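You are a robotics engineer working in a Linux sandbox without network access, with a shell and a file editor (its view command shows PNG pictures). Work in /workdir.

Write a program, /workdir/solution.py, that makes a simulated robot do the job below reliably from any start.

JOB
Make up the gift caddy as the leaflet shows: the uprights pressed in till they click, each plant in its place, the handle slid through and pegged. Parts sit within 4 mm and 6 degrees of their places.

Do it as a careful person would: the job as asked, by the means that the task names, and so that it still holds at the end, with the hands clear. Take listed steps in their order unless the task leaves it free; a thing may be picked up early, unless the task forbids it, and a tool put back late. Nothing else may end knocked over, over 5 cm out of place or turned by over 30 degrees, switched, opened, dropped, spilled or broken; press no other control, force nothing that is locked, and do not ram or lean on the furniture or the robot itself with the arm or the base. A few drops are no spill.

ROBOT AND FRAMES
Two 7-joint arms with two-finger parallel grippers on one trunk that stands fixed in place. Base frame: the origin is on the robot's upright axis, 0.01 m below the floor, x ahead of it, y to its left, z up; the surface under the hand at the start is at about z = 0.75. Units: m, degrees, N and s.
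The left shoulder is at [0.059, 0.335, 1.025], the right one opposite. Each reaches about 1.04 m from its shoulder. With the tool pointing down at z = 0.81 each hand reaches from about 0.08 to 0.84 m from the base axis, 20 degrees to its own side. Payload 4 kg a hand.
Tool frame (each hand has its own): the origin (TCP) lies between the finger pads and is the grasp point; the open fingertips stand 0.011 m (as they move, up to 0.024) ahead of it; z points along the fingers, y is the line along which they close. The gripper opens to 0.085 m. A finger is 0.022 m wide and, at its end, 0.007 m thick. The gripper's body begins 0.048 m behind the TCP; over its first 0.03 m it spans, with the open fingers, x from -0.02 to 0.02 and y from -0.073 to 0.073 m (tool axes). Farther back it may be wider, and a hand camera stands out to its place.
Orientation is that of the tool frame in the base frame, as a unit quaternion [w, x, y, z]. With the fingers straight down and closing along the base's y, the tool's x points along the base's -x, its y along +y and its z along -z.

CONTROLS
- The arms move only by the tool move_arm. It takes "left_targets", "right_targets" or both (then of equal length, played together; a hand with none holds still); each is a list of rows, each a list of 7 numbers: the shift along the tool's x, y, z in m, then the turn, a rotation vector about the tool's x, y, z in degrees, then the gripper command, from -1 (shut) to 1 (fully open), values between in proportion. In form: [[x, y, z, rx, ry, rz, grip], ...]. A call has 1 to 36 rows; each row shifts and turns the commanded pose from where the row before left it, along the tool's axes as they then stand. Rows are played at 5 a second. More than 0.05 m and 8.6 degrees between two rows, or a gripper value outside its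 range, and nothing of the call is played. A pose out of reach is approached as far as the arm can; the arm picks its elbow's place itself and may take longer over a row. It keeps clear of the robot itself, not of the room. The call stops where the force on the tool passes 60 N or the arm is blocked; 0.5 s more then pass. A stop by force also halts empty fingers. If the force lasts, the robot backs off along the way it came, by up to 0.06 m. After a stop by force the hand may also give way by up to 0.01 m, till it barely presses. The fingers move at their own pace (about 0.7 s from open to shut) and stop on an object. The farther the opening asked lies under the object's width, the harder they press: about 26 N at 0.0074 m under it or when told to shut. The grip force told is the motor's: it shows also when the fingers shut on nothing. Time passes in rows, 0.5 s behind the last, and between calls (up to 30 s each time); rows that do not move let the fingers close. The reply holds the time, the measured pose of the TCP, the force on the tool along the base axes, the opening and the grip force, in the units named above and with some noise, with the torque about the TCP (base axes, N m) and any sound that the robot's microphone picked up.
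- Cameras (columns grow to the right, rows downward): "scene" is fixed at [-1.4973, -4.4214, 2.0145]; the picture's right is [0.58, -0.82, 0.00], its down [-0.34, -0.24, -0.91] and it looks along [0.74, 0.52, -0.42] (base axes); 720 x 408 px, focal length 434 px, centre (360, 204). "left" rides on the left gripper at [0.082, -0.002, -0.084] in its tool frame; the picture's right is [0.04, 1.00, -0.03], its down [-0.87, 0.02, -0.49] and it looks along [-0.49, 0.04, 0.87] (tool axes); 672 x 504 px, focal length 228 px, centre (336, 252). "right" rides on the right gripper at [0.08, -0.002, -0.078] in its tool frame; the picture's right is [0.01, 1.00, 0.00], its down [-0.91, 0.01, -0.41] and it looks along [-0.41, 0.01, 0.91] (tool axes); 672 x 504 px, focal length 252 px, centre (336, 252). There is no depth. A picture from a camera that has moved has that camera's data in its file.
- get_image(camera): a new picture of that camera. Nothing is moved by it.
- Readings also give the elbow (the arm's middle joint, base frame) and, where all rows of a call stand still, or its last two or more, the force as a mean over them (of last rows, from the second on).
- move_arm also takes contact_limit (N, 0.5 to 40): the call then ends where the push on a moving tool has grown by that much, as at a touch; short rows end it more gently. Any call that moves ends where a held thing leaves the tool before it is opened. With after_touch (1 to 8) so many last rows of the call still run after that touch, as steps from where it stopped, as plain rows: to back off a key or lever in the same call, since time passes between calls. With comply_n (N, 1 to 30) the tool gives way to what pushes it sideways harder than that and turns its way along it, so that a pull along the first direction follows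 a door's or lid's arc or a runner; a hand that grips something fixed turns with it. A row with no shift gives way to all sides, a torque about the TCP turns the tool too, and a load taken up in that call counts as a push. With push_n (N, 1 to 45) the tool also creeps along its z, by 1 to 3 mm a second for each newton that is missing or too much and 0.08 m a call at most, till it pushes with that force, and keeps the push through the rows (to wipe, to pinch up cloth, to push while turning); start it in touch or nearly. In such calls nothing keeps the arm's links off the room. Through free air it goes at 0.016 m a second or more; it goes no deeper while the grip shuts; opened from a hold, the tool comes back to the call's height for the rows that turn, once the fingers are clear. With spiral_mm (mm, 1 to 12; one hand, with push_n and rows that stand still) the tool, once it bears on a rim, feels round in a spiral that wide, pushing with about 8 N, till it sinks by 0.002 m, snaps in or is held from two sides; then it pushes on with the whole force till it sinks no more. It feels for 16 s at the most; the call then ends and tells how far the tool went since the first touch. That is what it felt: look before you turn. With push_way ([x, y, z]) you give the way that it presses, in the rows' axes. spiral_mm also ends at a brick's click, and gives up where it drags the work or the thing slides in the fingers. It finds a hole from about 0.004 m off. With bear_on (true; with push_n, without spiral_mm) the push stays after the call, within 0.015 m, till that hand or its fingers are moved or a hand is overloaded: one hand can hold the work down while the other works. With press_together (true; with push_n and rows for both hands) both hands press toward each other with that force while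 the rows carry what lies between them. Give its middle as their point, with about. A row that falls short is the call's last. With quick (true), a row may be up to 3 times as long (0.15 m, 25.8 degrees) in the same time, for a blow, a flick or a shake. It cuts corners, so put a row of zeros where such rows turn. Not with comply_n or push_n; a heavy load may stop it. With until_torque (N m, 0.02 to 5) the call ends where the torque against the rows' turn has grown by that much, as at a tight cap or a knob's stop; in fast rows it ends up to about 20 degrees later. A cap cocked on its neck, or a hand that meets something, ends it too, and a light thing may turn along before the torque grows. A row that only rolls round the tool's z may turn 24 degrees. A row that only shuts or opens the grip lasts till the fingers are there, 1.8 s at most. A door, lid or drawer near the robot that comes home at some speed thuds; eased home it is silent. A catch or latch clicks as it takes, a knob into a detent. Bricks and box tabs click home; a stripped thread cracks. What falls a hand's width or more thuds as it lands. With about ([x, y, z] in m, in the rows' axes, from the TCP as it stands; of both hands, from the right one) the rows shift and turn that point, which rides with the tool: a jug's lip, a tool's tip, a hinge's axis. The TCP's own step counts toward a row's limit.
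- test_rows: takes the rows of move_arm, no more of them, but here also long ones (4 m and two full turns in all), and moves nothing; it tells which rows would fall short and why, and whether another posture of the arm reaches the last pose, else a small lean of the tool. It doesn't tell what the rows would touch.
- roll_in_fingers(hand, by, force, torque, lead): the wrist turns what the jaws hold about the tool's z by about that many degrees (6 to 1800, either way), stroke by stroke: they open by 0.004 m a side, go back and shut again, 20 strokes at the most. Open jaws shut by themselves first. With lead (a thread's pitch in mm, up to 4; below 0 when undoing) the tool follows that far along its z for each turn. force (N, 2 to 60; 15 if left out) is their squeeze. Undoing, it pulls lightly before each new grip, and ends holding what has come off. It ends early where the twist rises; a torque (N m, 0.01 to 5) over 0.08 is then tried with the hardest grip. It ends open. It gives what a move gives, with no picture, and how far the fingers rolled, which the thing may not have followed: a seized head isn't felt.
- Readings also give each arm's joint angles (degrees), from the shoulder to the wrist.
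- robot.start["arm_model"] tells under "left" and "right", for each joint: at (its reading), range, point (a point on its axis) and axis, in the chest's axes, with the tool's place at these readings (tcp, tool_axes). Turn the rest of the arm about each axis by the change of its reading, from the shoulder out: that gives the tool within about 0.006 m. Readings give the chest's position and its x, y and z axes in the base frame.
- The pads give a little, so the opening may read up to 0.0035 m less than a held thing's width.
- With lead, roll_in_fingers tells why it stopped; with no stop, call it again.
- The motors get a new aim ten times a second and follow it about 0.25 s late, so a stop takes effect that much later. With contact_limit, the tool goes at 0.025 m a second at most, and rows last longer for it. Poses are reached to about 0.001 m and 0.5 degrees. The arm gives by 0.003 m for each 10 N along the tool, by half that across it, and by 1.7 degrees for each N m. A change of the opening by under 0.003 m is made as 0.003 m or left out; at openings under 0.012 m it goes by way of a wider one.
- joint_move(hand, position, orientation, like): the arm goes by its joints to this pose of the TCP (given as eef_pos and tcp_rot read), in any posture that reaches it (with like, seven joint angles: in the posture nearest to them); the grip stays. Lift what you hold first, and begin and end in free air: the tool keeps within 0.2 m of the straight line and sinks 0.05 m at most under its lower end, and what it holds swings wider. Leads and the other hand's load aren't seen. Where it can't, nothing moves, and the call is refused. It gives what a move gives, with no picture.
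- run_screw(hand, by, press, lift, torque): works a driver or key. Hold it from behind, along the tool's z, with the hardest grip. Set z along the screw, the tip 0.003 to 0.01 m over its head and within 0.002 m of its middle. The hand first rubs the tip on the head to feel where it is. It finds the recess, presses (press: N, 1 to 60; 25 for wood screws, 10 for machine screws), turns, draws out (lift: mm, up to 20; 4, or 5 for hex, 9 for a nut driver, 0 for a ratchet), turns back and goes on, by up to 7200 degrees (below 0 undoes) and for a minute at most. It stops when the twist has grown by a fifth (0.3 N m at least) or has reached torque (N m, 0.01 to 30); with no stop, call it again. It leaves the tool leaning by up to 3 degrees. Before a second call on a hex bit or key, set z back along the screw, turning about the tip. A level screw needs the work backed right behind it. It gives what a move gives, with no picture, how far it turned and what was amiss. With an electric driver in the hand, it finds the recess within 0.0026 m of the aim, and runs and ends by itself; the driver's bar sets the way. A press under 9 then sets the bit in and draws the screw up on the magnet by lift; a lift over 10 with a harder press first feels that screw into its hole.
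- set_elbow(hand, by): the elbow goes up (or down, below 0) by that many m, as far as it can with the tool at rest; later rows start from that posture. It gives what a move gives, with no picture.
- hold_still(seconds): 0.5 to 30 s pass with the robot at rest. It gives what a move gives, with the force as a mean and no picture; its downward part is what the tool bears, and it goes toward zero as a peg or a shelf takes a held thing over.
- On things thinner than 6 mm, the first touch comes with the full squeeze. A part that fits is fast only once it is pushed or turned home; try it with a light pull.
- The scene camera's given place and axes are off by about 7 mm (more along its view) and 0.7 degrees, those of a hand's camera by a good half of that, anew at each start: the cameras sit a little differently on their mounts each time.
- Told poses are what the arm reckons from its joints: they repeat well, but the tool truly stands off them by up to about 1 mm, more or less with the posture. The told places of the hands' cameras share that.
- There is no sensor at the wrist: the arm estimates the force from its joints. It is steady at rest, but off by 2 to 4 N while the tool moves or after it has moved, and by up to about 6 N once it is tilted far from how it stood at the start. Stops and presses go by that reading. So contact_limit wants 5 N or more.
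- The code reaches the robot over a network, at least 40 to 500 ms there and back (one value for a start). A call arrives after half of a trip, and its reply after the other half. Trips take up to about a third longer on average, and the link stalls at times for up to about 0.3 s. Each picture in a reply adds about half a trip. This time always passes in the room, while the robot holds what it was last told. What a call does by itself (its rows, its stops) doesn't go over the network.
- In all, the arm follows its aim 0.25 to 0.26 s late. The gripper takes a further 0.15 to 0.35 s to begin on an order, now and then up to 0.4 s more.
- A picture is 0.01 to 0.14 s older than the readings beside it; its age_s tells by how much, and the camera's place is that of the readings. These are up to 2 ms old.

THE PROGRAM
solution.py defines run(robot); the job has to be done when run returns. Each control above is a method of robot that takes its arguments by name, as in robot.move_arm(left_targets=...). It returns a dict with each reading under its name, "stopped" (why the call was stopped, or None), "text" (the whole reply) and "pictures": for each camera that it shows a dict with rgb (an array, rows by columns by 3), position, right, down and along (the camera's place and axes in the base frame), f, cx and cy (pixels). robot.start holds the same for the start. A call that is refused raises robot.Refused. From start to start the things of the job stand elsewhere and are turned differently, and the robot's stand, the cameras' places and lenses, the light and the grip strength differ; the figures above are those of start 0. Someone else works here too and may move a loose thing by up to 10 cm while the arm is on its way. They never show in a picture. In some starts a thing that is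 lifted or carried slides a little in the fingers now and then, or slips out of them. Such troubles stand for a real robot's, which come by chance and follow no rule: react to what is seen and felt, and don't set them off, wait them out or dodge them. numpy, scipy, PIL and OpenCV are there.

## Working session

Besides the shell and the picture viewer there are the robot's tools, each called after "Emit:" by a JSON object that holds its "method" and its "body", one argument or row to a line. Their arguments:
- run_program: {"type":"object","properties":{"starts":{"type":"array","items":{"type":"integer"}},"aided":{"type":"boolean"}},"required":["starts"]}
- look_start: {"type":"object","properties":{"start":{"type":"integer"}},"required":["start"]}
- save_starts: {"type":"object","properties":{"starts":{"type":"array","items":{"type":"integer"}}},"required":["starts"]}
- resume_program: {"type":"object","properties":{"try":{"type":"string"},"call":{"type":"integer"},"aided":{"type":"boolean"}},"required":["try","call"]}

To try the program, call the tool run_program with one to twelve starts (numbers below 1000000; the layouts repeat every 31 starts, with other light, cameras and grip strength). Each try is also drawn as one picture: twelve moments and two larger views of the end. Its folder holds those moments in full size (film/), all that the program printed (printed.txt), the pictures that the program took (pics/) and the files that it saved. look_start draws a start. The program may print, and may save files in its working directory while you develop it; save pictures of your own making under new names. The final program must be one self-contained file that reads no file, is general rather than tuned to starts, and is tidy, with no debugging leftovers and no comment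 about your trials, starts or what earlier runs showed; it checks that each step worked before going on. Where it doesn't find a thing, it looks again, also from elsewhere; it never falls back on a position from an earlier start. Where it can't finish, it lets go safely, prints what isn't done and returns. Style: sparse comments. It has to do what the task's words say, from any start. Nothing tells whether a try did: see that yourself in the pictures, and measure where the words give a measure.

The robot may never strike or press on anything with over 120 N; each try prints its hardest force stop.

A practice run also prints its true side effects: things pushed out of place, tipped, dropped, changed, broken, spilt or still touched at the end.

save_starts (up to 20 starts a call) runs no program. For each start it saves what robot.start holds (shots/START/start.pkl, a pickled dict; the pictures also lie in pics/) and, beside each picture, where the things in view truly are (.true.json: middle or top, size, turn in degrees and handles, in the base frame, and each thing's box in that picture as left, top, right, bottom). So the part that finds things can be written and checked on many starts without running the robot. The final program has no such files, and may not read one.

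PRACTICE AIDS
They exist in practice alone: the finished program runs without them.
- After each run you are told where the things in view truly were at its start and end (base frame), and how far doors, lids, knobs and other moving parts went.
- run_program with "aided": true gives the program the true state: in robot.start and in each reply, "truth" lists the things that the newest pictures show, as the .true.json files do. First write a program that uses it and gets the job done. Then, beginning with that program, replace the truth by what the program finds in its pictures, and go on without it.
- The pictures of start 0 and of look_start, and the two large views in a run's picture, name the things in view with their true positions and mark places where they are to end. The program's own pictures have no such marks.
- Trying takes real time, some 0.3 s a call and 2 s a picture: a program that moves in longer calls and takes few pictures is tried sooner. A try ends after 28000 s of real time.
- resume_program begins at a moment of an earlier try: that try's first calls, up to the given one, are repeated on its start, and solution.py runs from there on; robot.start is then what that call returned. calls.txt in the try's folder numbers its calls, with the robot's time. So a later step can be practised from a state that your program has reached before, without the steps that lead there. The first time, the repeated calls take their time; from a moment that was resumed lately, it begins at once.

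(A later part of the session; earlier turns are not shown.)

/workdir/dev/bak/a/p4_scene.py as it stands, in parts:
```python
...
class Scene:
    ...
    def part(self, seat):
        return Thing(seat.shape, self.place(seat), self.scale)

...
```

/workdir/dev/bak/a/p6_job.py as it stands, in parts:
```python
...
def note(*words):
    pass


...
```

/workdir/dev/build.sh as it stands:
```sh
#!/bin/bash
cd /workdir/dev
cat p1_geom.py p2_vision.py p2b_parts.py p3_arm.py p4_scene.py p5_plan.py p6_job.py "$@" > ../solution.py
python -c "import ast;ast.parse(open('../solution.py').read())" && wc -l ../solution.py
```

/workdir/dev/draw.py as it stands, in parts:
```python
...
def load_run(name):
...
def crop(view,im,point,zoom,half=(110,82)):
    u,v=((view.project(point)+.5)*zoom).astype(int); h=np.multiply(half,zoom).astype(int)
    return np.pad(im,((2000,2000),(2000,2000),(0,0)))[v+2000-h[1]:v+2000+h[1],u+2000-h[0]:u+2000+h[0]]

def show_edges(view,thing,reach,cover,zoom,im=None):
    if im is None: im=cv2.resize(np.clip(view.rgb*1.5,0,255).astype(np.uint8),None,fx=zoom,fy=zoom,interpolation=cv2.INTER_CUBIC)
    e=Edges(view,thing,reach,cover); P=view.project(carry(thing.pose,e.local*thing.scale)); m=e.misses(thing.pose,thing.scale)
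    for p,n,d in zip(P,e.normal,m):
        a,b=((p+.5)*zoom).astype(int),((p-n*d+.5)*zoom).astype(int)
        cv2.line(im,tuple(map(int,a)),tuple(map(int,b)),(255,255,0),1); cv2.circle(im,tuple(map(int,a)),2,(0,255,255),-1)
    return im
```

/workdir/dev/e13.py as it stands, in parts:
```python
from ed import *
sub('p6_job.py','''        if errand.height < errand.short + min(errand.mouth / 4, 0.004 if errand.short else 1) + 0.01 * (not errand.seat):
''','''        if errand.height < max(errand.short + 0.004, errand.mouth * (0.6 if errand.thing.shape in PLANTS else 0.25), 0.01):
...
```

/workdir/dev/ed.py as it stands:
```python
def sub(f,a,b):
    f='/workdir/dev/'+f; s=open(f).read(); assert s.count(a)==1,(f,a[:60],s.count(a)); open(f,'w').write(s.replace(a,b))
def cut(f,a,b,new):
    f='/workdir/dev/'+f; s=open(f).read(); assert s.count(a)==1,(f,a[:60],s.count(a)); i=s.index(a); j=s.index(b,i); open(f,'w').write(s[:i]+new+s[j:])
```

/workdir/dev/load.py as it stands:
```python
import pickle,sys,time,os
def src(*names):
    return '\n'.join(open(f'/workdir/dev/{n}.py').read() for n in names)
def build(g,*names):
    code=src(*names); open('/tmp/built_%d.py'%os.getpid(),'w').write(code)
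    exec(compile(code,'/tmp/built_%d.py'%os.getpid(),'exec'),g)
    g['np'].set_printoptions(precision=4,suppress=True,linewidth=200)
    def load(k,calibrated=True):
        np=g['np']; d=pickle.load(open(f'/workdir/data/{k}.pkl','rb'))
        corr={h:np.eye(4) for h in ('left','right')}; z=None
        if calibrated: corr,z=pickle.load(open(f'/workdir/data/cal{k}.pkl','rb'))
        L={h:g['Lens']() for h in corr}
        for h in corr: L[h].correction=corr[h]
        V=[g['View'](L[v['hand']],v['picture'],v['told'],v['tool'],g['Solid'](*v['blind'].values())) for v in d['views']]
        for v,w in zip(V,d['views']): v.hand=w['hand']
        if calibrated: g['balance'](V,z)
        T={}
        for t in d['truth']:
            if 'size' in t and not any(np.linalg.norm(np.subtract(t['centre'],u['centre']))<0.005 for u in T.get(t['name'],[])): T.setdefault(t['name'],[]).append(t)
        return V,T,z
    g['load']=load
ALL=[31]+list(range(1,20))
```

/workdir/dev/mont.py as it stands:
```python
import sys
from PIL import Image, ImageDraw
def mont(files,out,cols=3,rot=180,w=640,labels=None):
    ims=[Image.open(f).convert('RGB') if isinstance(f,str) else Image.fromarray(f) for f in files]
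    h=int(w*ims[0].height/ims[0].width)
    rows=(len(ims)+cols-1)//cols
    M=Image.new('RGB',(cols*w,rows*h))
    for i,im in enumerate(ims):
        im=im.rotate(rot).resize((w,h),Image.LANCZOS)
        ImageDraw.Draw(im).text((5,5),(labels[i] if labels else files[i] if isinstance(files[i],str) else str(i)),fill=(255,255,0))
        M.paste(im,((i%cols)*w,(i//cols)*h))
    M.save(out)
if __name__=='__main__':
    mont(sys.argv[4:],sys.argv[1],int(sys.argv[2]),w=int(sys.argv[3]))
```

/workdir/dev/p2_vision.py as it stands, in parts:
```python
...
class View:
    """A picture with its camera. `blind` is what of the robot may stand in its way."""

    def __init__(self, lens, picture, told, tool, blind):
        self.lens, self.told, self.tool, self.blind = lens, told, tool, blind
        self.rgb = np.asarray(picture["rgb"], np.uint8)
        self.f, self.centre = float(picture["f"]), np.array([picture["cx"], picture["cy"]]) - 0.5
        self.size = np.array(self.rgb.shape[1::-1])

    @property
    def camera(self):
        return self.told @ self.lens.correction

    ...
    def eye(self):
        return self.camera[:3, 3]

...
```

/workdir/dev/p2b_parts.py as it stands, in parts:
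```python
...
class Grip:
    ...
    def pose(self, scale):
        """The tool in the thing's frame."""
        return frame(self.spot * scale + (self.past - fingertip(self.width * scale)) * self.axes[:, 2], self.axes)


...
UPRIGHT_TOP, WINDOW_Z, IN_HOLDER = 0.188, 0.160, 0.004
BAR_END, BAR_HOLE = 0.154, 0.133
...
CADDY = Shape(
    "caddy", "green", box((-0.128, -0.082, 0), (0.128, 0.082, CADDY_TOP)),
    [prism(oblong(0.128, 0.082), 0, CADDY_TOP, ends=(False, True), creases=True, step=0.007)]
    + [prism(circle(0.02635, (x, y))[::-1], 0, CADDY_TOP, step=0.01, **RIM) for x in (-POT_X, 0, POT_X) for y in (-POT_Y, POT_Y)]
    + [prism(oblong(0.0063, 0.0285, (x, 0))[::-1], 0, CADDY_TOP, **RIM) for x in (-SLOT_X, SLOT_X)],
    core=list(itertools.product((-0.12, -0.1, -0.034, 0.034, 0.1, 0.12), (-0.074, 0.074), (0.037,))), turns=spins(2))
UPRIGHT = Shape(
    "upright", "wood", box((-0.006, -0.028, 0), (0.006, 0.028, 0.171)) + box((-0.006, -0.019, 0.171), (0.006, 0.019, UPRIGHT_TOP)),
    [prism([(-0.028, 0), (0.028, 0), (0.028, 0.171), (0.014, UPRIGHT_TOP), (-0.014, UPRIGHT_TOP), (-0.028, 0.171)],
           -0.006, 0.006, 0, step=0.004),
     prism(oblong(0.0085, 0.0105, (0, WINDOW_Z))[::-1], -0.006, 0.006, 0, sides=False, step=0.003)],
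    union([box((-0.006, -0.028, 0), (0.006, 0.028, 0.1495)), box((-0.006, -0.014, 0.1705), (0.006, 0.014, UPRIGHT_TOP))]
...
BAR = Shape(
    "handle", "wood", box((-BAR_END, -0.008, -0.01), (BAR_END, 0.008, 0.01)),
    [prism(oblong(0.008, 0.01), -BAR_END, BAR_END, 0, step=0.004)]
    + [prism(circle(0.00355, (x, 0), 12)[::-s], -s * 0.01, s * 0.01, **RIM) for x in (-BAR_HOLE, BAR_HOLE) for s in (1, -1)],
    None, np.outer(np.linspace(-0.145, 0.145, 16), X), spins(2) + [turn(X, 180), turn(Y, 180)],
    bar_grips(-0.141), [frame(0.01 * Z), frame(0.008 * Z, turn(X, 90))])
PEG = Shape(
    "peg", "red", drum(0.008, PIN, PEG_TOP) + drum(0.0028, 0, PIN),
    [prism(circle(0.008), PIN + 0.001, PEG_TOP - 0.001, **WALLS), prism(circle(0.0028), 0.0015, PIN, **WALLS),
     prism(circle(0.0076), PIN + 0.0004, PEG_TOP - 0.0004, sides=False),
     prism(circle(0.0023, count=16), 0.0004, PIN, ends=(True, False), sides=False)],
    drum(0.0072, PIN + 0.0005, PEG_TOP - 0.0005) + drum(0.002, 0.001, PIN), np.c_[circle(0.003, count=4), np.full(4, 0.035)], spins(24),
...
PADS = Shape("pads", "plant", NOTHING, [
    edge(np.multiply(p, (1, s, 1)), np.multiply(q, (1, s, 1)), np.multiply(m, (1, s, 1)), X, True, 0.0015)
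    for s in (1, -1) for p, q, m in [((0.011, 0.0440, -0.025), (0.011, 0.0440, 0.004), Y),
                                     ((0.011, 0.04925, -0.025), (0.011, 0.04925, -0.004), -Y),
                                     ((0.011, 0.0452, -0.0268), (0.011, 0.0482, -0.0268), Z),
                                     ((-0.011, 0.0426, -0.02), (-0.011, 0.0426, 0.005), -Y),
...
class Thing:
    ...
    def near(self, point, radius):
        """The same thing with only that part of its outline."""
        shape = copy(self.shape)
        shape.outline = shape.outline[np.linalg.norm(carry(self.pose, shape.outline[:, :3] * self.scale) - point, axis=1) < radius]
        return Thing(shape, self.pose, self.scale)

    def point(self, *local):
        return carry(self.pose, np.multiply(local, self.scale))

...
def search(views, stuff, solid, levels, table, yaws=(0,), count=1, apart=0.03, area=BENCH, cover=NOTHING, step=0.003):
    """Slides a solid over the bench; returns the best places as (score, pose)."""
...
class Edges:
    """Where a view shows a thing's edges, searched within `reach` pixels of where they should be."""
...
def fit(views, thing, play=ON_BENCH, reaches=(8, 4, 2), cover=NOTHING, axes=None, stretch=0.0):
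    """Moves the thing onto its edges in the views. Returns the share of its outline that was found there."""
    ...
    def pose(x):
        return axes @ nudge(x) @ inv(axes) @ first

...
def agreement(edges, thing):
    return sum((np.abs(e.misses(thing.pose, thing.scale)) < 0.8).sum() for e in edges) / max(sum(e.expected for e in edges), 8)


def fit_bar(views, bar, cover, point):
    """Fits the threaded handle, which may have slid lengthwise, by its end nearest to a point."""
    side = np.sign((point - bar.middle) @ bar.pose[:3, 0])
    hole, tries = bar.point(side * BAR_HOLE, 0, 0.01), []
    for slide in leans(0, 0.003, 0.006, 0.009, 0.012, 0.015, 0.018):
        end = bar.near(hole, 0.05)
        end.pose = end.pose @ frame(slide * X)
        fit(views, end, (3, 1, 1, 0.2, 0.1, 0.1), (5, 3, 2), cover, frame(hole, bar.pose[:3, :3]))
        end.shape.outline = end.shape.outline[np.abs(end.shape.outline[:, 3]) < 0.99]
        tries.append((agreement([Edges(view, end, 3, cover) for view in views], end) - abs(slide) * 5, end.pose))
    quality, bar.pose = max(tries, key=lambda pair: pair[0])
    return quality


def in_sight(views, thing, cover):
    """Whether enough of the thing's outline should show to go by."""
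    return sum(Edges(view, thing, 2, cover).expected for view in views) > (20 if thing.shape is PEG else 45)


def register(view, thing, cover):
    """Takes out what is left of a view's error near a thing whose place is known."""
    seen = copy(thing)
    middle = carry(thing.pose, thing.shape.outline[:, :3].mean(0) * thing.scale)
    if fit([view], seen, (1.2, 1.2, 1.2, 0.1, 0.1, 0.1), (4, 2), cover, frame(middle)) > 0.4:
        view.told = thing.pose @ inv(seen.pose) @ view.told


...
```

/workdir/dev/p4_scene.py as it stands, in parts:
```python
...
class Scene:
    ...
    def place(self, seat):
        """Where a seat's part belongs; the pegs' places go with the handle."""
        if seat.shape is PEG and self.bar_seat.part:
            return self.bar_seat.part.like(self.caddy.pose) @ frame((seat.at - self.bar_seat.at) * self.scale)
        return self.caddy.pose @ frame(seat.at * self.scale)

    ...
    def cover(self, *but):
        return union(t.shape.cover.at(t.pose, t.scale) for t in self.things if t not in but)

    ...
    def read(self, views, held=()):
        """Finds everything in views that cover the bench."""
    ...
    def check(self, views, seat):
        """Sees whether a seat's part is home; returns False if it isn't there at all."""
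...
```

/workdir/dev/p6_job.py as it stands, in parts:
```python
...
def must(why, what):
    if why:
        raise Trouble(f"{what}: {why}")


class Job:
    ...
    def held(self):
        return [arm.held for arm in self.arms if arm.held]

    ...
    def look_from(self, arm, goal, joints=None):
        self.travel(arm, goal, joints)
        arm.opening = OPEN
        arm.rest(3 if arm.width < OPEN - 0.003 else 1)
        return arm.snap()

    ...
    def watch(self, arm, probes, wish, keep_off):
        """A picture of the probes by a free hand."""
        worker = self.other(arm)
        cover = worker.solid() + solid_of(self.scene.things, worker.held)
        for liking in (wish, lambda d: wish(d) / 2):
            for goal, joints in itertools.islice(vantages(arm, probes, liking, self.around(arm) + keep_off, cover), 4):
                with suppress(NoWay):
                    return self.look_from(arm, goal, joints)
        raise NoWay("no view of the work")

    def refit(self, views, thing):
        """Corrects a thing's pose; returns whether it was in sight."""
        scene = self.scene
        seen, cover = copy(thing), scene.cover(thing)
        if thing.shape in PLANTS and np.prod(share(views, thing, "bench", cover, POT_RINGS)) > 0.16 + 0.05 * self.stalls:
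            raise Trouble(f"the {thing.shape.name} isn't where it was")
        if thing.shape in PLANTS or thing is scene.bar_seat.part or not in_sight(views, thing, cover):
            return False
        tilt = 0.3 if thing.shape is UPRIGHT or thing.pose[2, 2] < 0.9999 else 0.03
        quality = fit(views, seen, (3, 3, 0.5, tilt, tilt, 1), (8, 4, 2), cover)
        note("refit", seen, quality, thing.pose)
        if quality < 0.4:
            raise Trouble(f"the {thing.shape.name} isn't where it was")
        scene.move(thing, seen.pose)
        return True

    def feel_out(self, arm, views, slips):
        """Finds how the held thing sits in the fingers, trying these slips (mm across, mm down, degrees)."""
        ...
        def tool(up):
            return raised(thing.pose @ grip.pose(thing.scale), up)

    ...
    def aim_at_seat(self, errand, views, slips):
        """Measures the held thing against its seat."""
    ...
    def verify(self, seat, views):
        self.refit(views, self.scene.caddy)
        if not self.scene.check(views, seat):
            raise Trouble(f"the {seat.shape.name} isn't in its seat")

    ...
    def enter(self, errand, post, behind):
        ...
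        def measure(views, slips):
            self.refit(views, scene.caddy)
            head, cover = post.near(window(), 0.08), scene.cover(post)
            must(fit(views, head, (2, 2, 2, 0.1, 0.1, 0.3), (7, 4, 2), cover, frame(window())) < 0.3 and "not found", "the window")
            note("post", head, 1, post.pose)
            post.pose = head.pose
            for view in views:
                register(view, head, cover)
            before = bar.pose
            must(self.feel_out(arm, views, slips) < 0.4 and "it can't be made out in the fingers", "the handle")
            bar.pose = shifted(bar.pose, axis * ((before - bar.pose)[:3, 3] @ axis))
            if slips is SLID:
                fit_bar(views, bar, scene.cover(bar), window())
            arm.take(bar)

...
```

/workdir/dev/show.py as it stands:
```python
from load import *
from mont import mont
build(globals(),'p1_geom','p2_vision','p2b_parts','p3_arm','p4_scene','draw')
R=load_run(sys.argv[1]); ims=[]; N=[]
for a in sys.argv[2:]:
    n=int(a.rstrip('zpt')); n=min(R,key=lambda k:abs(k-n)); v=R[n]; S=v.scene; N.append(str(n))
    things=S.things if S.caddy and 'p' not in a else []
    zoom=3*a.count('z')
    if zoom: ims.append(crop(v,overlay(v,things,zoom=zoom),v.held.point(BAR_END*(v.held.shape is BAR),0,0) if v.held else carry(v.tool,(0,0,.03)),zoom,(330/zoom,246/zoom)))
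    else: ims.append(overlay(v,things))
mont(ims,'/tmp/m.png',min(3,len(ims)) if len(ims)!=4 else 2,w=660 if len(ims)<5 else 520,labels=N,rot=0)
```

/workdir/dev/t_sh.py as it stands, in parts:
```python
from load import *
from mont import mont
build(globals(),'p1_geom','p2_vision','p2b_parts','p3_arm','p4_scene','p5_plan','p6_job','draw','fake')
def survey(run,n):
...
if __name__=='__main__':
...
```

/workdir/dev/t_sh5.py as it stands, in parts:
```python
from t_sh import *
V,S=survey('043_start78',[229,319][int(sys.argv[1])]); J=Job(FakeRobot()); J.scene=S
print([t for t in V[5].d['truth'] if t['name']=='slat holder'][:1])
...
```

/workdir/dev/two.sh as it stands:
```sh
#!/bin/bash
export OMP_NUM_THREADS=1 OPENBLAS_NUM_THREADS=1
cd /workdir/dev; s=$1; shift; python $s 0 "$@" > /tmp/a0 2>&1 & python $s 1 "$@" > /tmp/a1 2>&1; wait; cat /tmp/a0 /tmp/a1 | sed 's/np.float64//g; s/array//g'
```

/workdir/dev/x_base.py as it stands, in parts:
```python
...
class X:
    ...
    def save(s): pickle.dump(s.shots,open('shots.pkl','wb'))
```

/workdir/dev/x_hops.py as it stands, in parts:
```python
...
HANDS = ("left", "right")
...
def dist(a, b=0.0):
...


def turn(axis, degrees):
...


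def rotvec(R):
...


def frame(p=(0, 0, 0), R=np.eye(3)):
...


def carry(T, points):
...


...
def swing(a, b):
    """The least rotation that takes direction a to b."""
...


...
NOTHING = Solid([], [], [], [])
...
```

View /tmp/m.png

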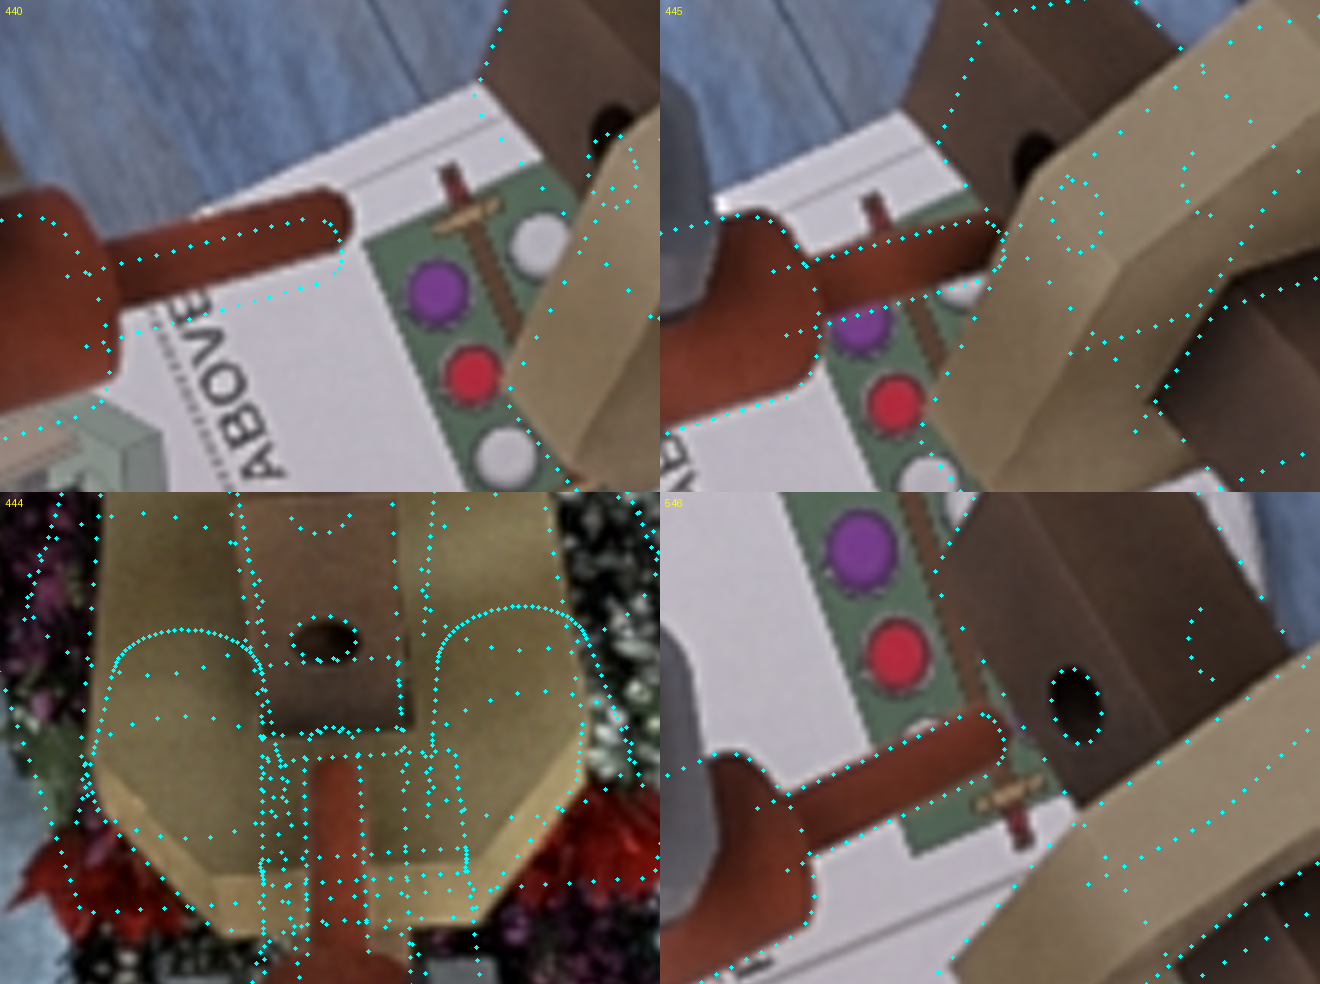

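```bash
cd /workdir/dev; cat > t_pd.py <<'E'
from t_sh import *
import glob,re
for f in sorted(glob.glob('../runs/04[16]*/log.txt')):
    L=open(f).read().splitlines(); o=[]
    for i,l in enumerate(L):
        if ' down ' in l and any('in hand peg' in x for x in L[i-6:i]):
            j=max(k for k in range(i) if 'in hand peg' in L[k]); b=max(k for k in range(j) if 'check handle' in L[k])
            e=lambda s:np.array(re.search(r'err \[(.*?)\]',s).group(1).split(),float) if 'err' in s else np.zeros(3)
            o.append('%.1f/%.1f%s'%(dist(e(L[j])[:2]),dist((e(L[j])-e(L[b]))[:2]),'X'*(float(l.split()[-1])>22)))
    print(f[8:-8],*o,end=' | ')
R=load_run('046_start80'); ims=[]
for n in (440,424):
    v=R[n]; P=Thing(PADS,v.tool)
    for s in (1,-1): ims.append(crop(v,show_edges(v,P,3,NOTHING,5),carry(v.tool,(0,s*.044,-.008)),5,(50,55)))
mont(ims,'/tmp/m.png',4,w=380,rot=0)
E
python t_pd.py
```

```text
041_start41 1.6/1.0 0.8/0.5 | 041_start44 0.1/0.4 0.4/0.2 | 041_start45 1.0/0.3 0.9/0.9 | 041_start62 0.5/1.1 0.7/1.1 | 041_start65 0.4/0.6 1.4/0.5 | 041_start68 0.9/0.6 0.4/0.8 | 041_start69 | 041_start70 0.8/0.8 0.6/1.0 | 041_start71 0.3/0.4 0.4/0.7 | 041_start74 0.6/0.6 0.4/0.7 | 041_start78 0.2/1.2 | 041_start79 0.8/0.2 0.1/1.0 | 046_start69 0.3/0.6 0.2/0.9 | 046_start72 1.1/0.9 0.4/0.4 | 046_start73 0.4/0.9 0.2/1.2 | 046_start75 0.0/0.9 0.5/0.6 | 046_start76 0.6/1.1 0.8/0.4 | 046_start77 0.4/0.4 0.7/1.0 | 046_start80 1.9/4.9X 2.7/4.3X 1.5/3.6X 1.3/4.4X 0.8/2.1 0.0/0.7 0.8/0.5 | 046_start81 0.6/0.9 0.5/0.4 | 046_start93 0.7/0.1 0.7/0.4 | 046_start94 0.6/1.5 0.4/0.9 | 046_start95 0.2/0.9 0.6/1.0 | 046_start96 0.6/0.6 0.5/0.8 | 
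```

View /tmp/m.png

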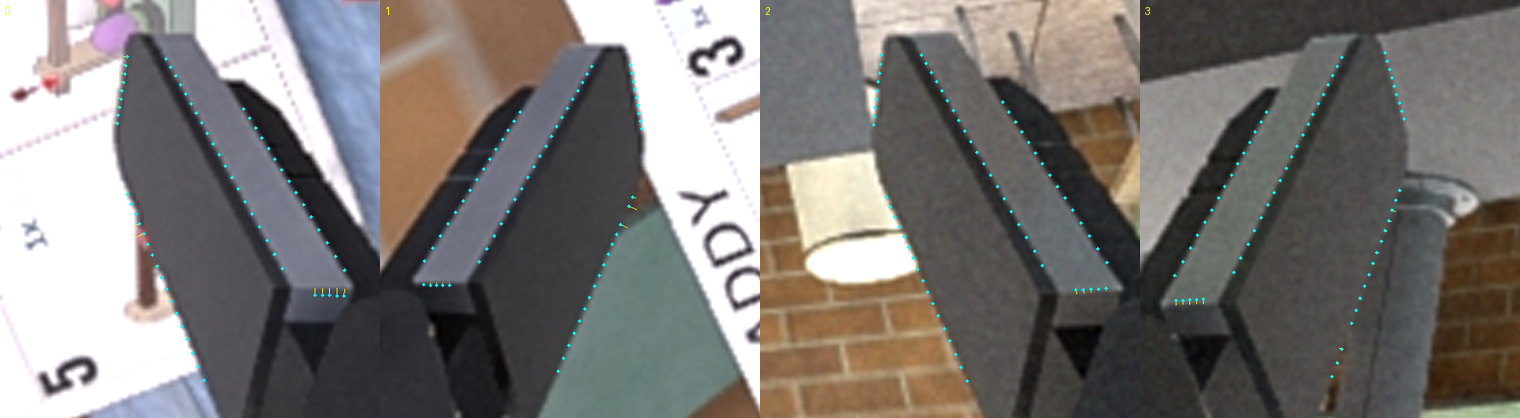

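```bash
cd /workdir/dev; cat > t_ve.py <<'E'
from t_sh import *
def true_things(v,S):
    out=[]
    for t in v.d['truth']:
        sh={'plant caddy':CADDY,'handle upright':UPRIGHT,'handle bar':BAR,'handle peg':PEG}.get(t['name'])
        if sh and t['tilt']==0:
            T=frame(t['centre'],turn(Z,t['yaw']))@frame(-sh.middle*S.scale); out.append(Thing(sh,T,S.scale))
    return out
R=load_run('046_start80'); K=sorted(R); S=R[440].scene
print('scale',S.scale,[t['size'] for t in R[440].d['truth'] if t['name']=='handle bar'],'table',S.table,[t['foot_top_z'] for t in R[440].d['truth'] if t['name']=='plant caddy'])
for h in HANDS:
    C=R[440].d['lenses'][h][0]; print(h,C[:3,3]*1000,rotvec(C[:3,:3]))
for n in (332,336,348,351,362,435,440,444,445,458,546):
    n=min(K,key=lambda k:abs(k-n)); v=R[n]; S=v.scene; o=[]
    for th in S.things:
        if th.shape in (UPRIGHT,CADDY) and in_sight([v],th,S.cover(th)):
            t=th.near(th.point(0,0,.17),.04) if th.shape is UPRIGHT else copy(th); m=carry(t.pose,t.shape.outline[:,:3].mean(0)*t.scale)
            q=fit([v],t,(3,3,0.01,.01,.01,.01),(8,4,2),S.cover(th),frame(m,swing(Z,m-v.eye))); o.append('%s q%.1f r%.2f %s'%(th.shape.name[:3],q,dist(m,v.eye),((t.pose-th.pose)[:3,3]*1000).round(1)))
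    print(n,v.d['hand'],(inv(v.d['pose'])@v.tool)[:3,3].round(4)*1000,*o)
print([t for t in R[440].d['truth'] if t['name']=='handle peg'], R[440].held.middle, R[440].scene.bar_seat.part.middle,[t['centre'] for t in R[440].d['truth'] if t['name']=='handle bar'])
E
python t_ve.py
```

```text
scale 0.9536771361813849 [[0.295, 0.015, 0.019]] table 0.7339099273217259 [[0.732, 0.771]]
left [ 0.4452  0.0757 -3.4297] [ 0.1325  0.031  -0.7324]
right [-0.4623  0.1833 -0.8594] [ 0.1479  0.1021 -0.546 ]
332 right [0.1 0.  0. ] upr q0.7 r0.15 [0.4 0.4 0.7] upr q0.9 r0.31 [-0.7 -0.7  1.3]
336 right [ 0.  -0.  -0.1] cad q0.8 r0.29 [-0.3  0.5 -0.2] upr q0.8 r0.14 [-0.   0.4 -0. ]
348 right [ 0.1 -0.2  0.1] upr q0.7 r0.15 [-0.5 -0.8  0.3]
351 right [-0.  -0.1  0.2] cad q0.9 r0.26 [-0.1 -0.3 -0. ] upr q1.0 r0.14 [-0.6 -0.8  0.3]
362 left [ 0.  -0.2  0.1] cad q0.7 r0.30 [-1.3 -2.4  0.8] upr q0.8 r0.15 [-0.9 -1.3 -0.6]
436 right [-0.3 -0.   0.1] cad q0.8 r0.36 [ 1.3  0.1 -0.1] upr q1.0 r0.19 [0.5 0.5 0.5]
440 left [-0.   0.   0.1] upr q0.9 r0.15 [-0.8 -2.1  0. ]
444 right [0.2 0.2 0.1] cad q0.8 r0.34 [ 0. -0. -0.] upr q0.9 r0.17 [-0.8  0.1  0.3]
445 left [-0.   0.1  0.2] upr q0.9 r0.15 [-1.7 -1.9 -0.8]
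458 left [ 0.3  0.4 -0. ] upr q0.9 r0.18 [-1.8 -2.  -1.4]
546 left [0.4 0.1 0. ] cad q0.5 r0.27 [-1.7 -1.3 -1.2] upr q0.9 r0.15 [-1.2 -0.5 -1.4]
[{'name': 'handle peg', 'centre': [0.64, -0.296, 0.955], 'size': [0.015, 0.015, 0.041], 'yaw': 137.0, 'tilt': 1, 'foot_top_z': [0.934, 0.975]}] [ 0.6409 -0.2957  0.9555] [ 0.6147 -0.1719  0.8912] [[0.615, -0.172, 0.89]]
```

```bash
cd /workdir/dev; grep -h "in hand handle" ../runs/0{33,34,41,46}*/log.txt | awk '{print substr($6,2,3)}' | sort | uniq -c | tr '\n' ' '; python - <<'E'
from ed import *
sub('p2b_parts.py','''def fit_bar(views, bar, cover, point):
    """Fits the threaded handle, which may have slid lengthwise, by its end nearest to a point."""
    side = np.sign((point - bar.middle) @ bar.pose[:3, 0])
    hole, tries = bar.point(side * BAR_HOLE, 0, 0.01), []
''','''def hole_by(bar, point):
    return bar.point(np.sign((point - bar.middle) @ bar.pose[:3, 0]) * BAR_HOLE, 0, 0.01)


def end_agreement(views, bar, cover, point):
    """How well the edges across the handle's end nearest to a point are where they should be."""
    end = bar.near(hole_by(bar, point), 0.05)
    end.shape.outline = end.shape.outline[np.abs(end.shape.outline[:, 3]) < 0.99]
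    return agreement([Edges(view, end, 3, cover) for view in views], end)


def fit_bar(views, bar, cover, point):
    """Fits the handle, which may have slid lengthwise, by its end nearest to a point."""
    hole, tries = hole_by(bar, point), []
''')
sub('p2b_parts.py','''        end.shape.outline = end.shape.outline[np.abs(end.shape.outline[:, 3]) < 0.99]
        tries.append((agreement([Edges(view, end, 3, cover) for view in views], end) - abs(slide) * 5, end.pose))
''','''        tries.append((end_agreement(views, end, cover, point) - abs(slide) * 5, end.pose))
''')
sub('p2b_parts.py',"(1.2, 1.2, 1.2, 0.1, 0.1, 0.1), (4, 2), cover","(1.2, 1.2, 1.2, 0.1, 0.1, 0.1), (7, 4, 2), cover")
sub('p6_job.py','''        self.refit(views, self.scene.caddy)
        if not self.scene.check(views, seat):
''','''        scene = self.scene
        self.refit(views, scene.caddy)
        for view in views if seat.shape is BAR else ():
            slot = min((s for s in scene.seats if s.shape is UPRIGHT), key=lambda s: dist(scene.place(s)[:3, 3], views[0].tool[:3, 3]))
            post = Thing(UPRIGHT, scene.place(slot), scene.scale)
            register(view, post.near(post.point(0, 0, WINDOW_Z), 0.05), scene.cover(slot.part))
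        if not scene.check(views, seat):
''')
E
cat > t_reg.py <<'E'
from load import *
import glob,types
NEW={};OLD={}
build(NEW,'p1_geom','p2_vision','p2b_parts','p3_arm','p4_scene','p5_plan','p6_job','draw','fake')
build(OLD,*['bak/r046/'+n for n in('p1_geom','p2_vision','p2b_parts','p3_arm','p4_scene','p5_plan','p6_job')],'draw','fake')
import numpy as np
dist=NEW['dist']
def tr(v,name,p): return np.array(min((t['centre'] for t in v.d['truth'] if t['name']==name and 'centre' in t),key=lambda c:dist(c,p),default=[np.nan]*3))
A={k:[] for k in('po','pn','bo','bn','e')}
for f in sorted(glob.glob('/workdir/runs/04[16]*/log.txt'))[int(sys.argv[1])::2]:
    run=f.split('/')[3]; L=open(f).read().splitlines(); pegs=[int(l.split()[0]) for i,l in enumerate(L) if 'in hand peg' in l and 'off' in L[i-1]]
    bars=[int(l.split()[0]) for i,l in enumerate(L) if 'check handle' in l and any('watch' in x for x in L[i-2:i])]
    ends=[int(l.split()[0]) for l in L if 'refit handle' in l]; o=[]
    for tag,G in(('o',OLD),('n',NEW)):
        R=G['load_run'](run); K=sorted(R); J=G['Job'](G['FakeRobot']())
        for n in pegs:
            V=[R[K[K.index(n)-1]],R[n]]; S=J.scene=R[n].scene; th=R[n].held; T=V[0].d['pose']
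            arm=types.SimpleNamespace(held=th,pose=T,hold=np.linalg.inv(T)@th.pose,take=lambda t:0)
            seat=min(S.seats[-2:],key=lambda s:dist(S.place(s)[:3,3],th.middle)); E=G['Errand'](S,th,seat); E.arm=arm; E.turn=np.eye(4)
            try: J.aim_at_seat(E,V,G['STILL'])
            except Exception as e: print(run,n,tag,e); continue
            b=S.bar_seat.part; e=(th.middle-tr(R[n],'handle peg',th.middle))-(b.middle-tr(R[n],'handle bar',b.middle)); A['p'+tag].append(e@b.pose[:3,0]*1000)
            if abs(A['p'+tag][-1])>1.9: o.append('p%s%d:%.1f'%(tag,n,A['p'+tag][-1]))
        for n in bars:
            if n in pegs: continue
            S=J.scene=R[n].scene
            try: J.verify(S.bar_seat,[R[n]])
            except Exception as e: print(run,n,tag,e); continue
            b=S.bar_seat.part; e=(b.middle-tr(R[n],'handle bar',b.middle))-(S.caddy.middle-tr(R[n],'plant caddy',b.middle)); A['b'+tag].append(e@b.pose[:3,0]*1000)
            if abs(A['b'+tag][-1])>1.9: o.append('b%s%d:%.1f'%(tag,n,A['b'+tag][-1]))
        for n in ends*(tag=='n'):
            S=J.scene=R[n].scene; b=next(t for t in S.loose if t.shape is G['BAR']); J.refit([R[n]],b); c=G['copy'](b)
            o.append('e%.2f/%.2f'%(G['end_agreement']([R[n]],b,S.cover(b),R[n].tool[:3,3]),G['fit_bar']([R[n]],c,S.cover(b),R[n].tool[:3,3])))
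        del R
    print(run[4:],*o,flush=True)
print({k:(len(v),round(float(np.sqrt(np.nanmean(np.square(v)))),2)) for k,v in A.items() if v})
E
time ./two.sh t_reg.py
```

```text
      2 0.2       2 0.3       2 0.4       1 0.5       3 0.6      15 0.7      42 0.8      98 0.9      16 1.0 Traceback (most recent call last):
  File "/workdir/dev/t_reg.py", line 15, in <module>
    R=G['load_run'](run); K=sorted(R); J=G['Job'](G['FakeRobot']())
  File "/tmp/built_6873.py", line 2248, in load_run
    D=pickle.load(open(f'/workdir/runs/{name}/views.pkl','rb')); shapes={s.name:s for s in [CADDY,LEAFLET,UPRIGHT,BAR,PEG,*PLANTS]}; out={}
      ^^^^^^
NameError: name 'pickle' is not defined. Did you forget to import 'pickle'?
Traceback (most recent call last):
  File "/workdir/dev/t_reg.py", line 15, in <module>
    R=G['load_run'](run); K=sorted(R); J=G['Job'](G['FakeRobot']())
  File "/tmp/built_6874.py", line 2248, in load_run
    D=pickle.load(open(f'/workdir/runs/{name}/views.pkl','rb')); shapes={s.name:s for s in [CADDY,LEAFLET,UPRIGHT,BAR,PEG,*PLANTS]}; out={}
      ^^^^^^
NameError: name 'pickle' is not defined. Did you forget to import 'pickle'?
real	0m0.983s
user	0m1.577s
sys	0m0.155s
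```

```bash
cd /workdir/dev; sed -i "s/^NEW={};OLD={}/NEW={'pickle':pickle};OLD={'pickle':pickle}/" t_reg.py; time ./two.sh t_reg.py
```

```text
start41 e0.95/0.98 e1.00/1.00
start45 e0.90/0.85 e1.00/1.00
start65 bo837:13.6 bn837:14.0 e0.80/0.79 e0.80/0.80
start69
start71 e1.00/1.00 e1.00/1.00 e1.00/1.00 e0.97/0.97 e1.00/1.00
start78 e1.00/1.00 e1.00/1.00
start69 bo631:-5.1 bo651:2.1 bn631:-5.6 e0.70/0.75 e1.00/1.00
start73 e1.00/1.00 e1.00/1.00
start76 e1.00/1.00 e0.96/0.96
start80 po440:4.7 po445:5.0 po458:4.2 po462:4.4 po475:3.9 po479:3.5 po492:4.6 po523:4.4 po528:4.5 po546:-2.0 e1.00/1.00 e1.00/1.00
start93 e1.00/1.00 e1.00/1.00
start95 e0.85/0.87 e1.00/1.00
{'po': (51, 1.91), 'pn': (51, 0.7), 'bo': (27, 2.88), 'bn': (27, 2.99)}
start44 e1.00/1.00 e0.97/0.97
start62 e1.00/1.00 e0.97/0.98
start68 e1.00/1.00 e1.00/1.00
start70 e1.00/1.00 e0.92/0.93
start74 e1.00/1.00 e1.00/1.00
start79 e1.00/0.98 e1.00/1.00
start72 e0.93/0.96 e0.04/0.16 e0.86/0.84 e1.00/0.98
start75 e1.00/1.00 e1.00/1.00
start77 e1.00/1.00 e1.00/1.00
start81 e1.00/1.00 e1.00/1.00 e1.00/1.00
start94 e0.97/0.97 e0.89/0.96
Traceback (most recent call last):
  File "/workdir/dev/t_reg.py", line 32, in <module>
    S=J.scene=R[n].scene; b=next(t for t in S.loose if t.shape is G['BAR']); J.refit([R[n]],b); c=G['copy'](b)
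                                                                             ~~~~~~~^^^^^^^^^^
  File "/tmp/built_6894.py", line 1837, in refit
    best = (0, thing.pose)
        ^^^^^^^^^^^^^^^^^^
Trouble: the handle isn't where it was
real	2m2.671s
user	3m51.865s
sys	0m3.205s
```

```bash
cd /workdir/dev; python - <<'E'
from ed import *
sub('p6_job.py','''        note("refit", seen, quality, thing.pose)
        if quality < 0.4:
''','''        note("refit", seen, quality, thing.pose)
        if quality < 0.4 or thing.shape is BAR and end_agreement(views, seen, cover, views[0].tool[:3, 3]) < 0.4 - 0.1 * self.stalls:
''')
sub('p6_job.py','''must(self.feel_out(arm, views, slips) < 0.4 and "it can't''','''must(self.feel_out(arm, views, slips) < 0.5 and "it can't''')
E
awk '$1>=622 && $1<=655' ../runs/046_start69/log.txt | cut -c1-130; echo;  grep "TROUBLE\|PLAN\|stray\| \* \|refit handle" ../runs/046_start96/log.txt | cut -c1-140 | tail -n +6; python show.py 046_start69 631 651; cp /tmp/m.png /tmp/m1.png; python show.py 041_start65 837; python -c "
from PIL import Image
a,b=Image.open('/tmp/m1.png'),Image.open('/tmp/m.png'); c=Image.new('RGB',(a.width+b.width,a.height)); c.paste(a,(0,0)); c.paste(b,(a.width,0)); c.save('/tmp/m.png')"
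```

```text
622 1141 feel False 4.016 [-2.7 -1.9 5.4]
622 1141 down 0.1847
631 1162 watch right [-216.1 76.1 19.4]
631 1162 refit caddy q0.79 d [-1.1 -0.5 0.5] [-0.0 0.0 -0.0] err [-1.6 -0.6 -0.4] tilt 0
631 1162 check handle q0.81 d [1.0 -5.2 0.0] [-0.2 0.1 -0.3] err [0.3 -5.7 -1.1] tilt 0
631 1162 off [6.0 2.1 -0.7]
631 1162 refit caddy q0.73 d [-0.3 0.3 0.2] [-0.0 0.0 -0.0] err [-1.9 -0.3 -0.2] tilt 0
631 1162 check peg q0.93 d [1.4 3.3 -1.1] [-0.4 0.1 0.0] err [1.9 -1.9 -0.3] tilt 0
631 1162 off [-3.4 1.3 -0.6]
631 1162 PLAN right handle [725.1 -293.4] w20 lean -24 short 0 worth 6.7 seat [0.0 0.0 165.5]
642 1190 feel False 0.06739 [0.5 -0.6 -0.6]
643 1192 grip 20.8 20.61 40.5
651 1202 watch right [-108.4 -73.5 50.5]
651 1202 refit caddy q0.73 d [0.2 -0.3 0.1] [0.0 0.0 -0.2] err [-1.7 -0.6 -0.0] tilt 0
651 1202 check handle q0.73 d [0.3 6.6 -0.9] [-0.1 0.1 0.2] err [0.9 1.4 -1.0] tilt 0
651 1202 off [-6.1 2.4 -1.0]
651 1202 PLAN right handle [725.9 -281.6] w20 lean 24 short 0 worth 6.5 seat [0.0 0.0 165.5]

161 330 PLAN right red cyclamen [539.1 65.7] w53 lean 36 short 0 worth 4.4 seat [0.0 44.0 6.0]
191 396 TROUBLE no way for the left hand
191 396 TROUBLE no way for the left hand
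191 396 TROUBLE no way for the left hand
191 396 TROUBLE no way for the left hand
205 446 PLAN right white heather [723.5 223.5] w53 lean 50 short 16 worth 3.9 seat [-68.0 44.0 6.0]
229 504  * joint_move stopped (right hand): the held thing left the tool; the commanded pose is now the measured None [(45.2, 0.1)]
230 505 TROUBLE the white heather slipped out of the fingers
251 539 TROUBLE no way for the right hand
274 599 stray white heather q1.00 d [0.0 0.0 0.0] [0.0 0.0 0.0] err [223.7 -45.7 46.7] tilt 0
274 599 PLAN right white heather [787.9 113.8] w53 lean 36 short 16 worth 3.9 seat [-68.0 44.0 6.0]
280 644 TROUBLE the white heather is gone from its place
321 734 stray white heather q1.00 d [0.0 0.0 0.0] [0.0 0.0 0.0] err [-0.8 0.5 0.9] tilt 0
321 734 PLAN right white heather [699.6 -122.0] w53 lean 24 short 0 worth 4.9 seat [-68.0 44.0 6.0]
366 850 PLAN right red cyclamen [584.0 -14.4] w53 lean 12 short 0 worth 6.6 seat [0.0 -44.0 6.0]
398 905 PLAN right purple heather [659.5 21.1] w53 lean 24 short 0 worth 5.9 seat [-68.0 -44.0 6.0]
444 992 PLAN left white heather [787.8 113.7] w53 lean 50 short 16 worth 4.3 seat [68.0 -44.0 6.0]
492 1080 PLAN right handle [518.9 -200.4] w16 lean 24 short 40 worth 3.1 seat [0.0 0.0 165.5]
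498 1099 refit handle q0.97 d [-0.2 0.1 0.0] [-0.0 -0.0 -0.0] err [-0.3 -0.3 0.4] tilt 0
501 1103 refit handle q1.00 d [-0.1 0.1 -0.3] [0.0 0.0 0.1] err [-0.5 -0.2 0.2] tilt 0
506 1111  * move_arm stopped in row 1 (right hand): the held thing left the tool; the commanded pose is now the None [(0.0, 18.1)]
506 1111 TROUBLE the handle slipped out of the fingers
548 1208 PLAN right handle [519.2 -201.8] w16 lean -24 short 40 worth 3.1 seat [0.0 0.0 165.5]
553 1245 refit handle q1.00 d [0.1 0.5 -0.1] [0.0 0.0 0.0] err [-0.6 -0.3 0.5] tilt 0
556 1248 refit handle q0.26 d [-0.7 1.3 -0.1] [0.0 0.0 0.4] err [3.7 -96.0 0.4] tilt 0
556 1248 TROUBLE the handle isn't where it was
599 1345 PLAN right handle [514.2 -104.1] w16 lean -24 short 40 worth 3.1 seat [0.0 0.0 165.5]
604 1378 refit handle q1.00 d [0.1 0.6 -0.1] [0.0 0.0 -0.1] err [-0.7 0.5 0.4] tilt 0
607 1382 refit handle q0.97 d [0.2 -0.5 -0.3] [0.0 0.0 0.0] err [-0.6 -0.0 0.1] tilt 0
653 1478 PLAN right handle [733.0 -202.9] w20 lean 36 short 0 worth 6.6 seat [0.0 0.0 165.5]
673 1517 PLAN left peg [559.8 -381.5] w16 lean 58 short 0 worth 4.7 seat [-133.0 0.0 148.8]
714 1605 PLAN right peg [731.7 -423.6] w16 lean 24 short 0 worth 4.9 seat [133.0 0.0 148.8]
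```

View /tmp/m.png

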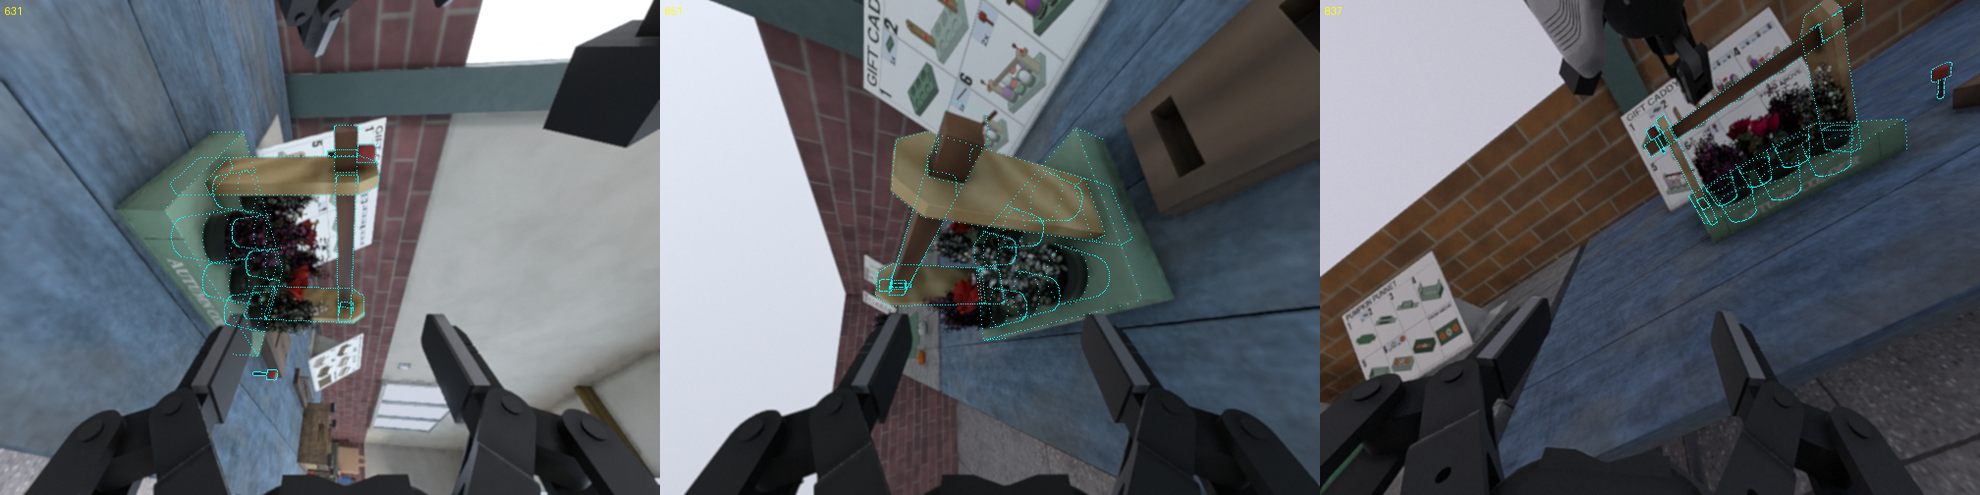

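```bash
cd /workdir/dev; python - <<'E'
from ed import *
sub('p2_vision.py','''    """A picture with its camera. `blind` is what of the robot may stand in its way."""''','''    """A picture with its camera. `blind` is what of the robot may stand in its way, `focus` the place it was taken for."""''')
sub('p2_vision.py','''        self.lens, self.told, self.tool, self.blind = lens, told, tool, blind
''','''        self.lens, self.told, self.tool, self.blind, self.focus = lens, told, tool, blind, tool[:3, 3]
''')
sub('p6_job.py','''                    return self.look_from(arm, goal, joints)
''','''                    view = self.look_from(arm, goal, joints)
                    view.focus = probes.mean(0)
                    return view
''')
E
sed -i 's/views\[0\]\.tool\[:3, 3\]/views[0].focus/' p4_scene.py p6_job.py; grep -n "focus" p*.py | cut -c1-140; ./build.sh debug.py; mkdir -p bak/r047; cp p*.py debug.py bak/r047
```

```text
p2_vision.py:28:    """A picture with its camera. `blind` is what of the robot may stand in its way, `focus` the place it was taken for."""
p2_vision.py:31:        self.lens, self.told, self.tool, self.blind, self.focus = lens, told, tool, blind, tool[:3, 3]
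p4_scene.py:146:            quality = min(quality, fit_bar(views, seen, cover, views[0].focus) + 0.15)
p6_job.py:109:                    view.focus = probes.mean(0)
p6_job.py:124:        if quality < 0.4 or thing.shape is BAR and end_agreement(views, seen, cover, views[0].focus) < 0.4 - 0.1 * self.stalls
p6_job.py:348:            slot = min((s for s in scene.seats if s.shape is UPRIGHT), key=lambda s: dist(scene.place(s)[:3, 3], views[0].focu
2313 ../solution.py
```

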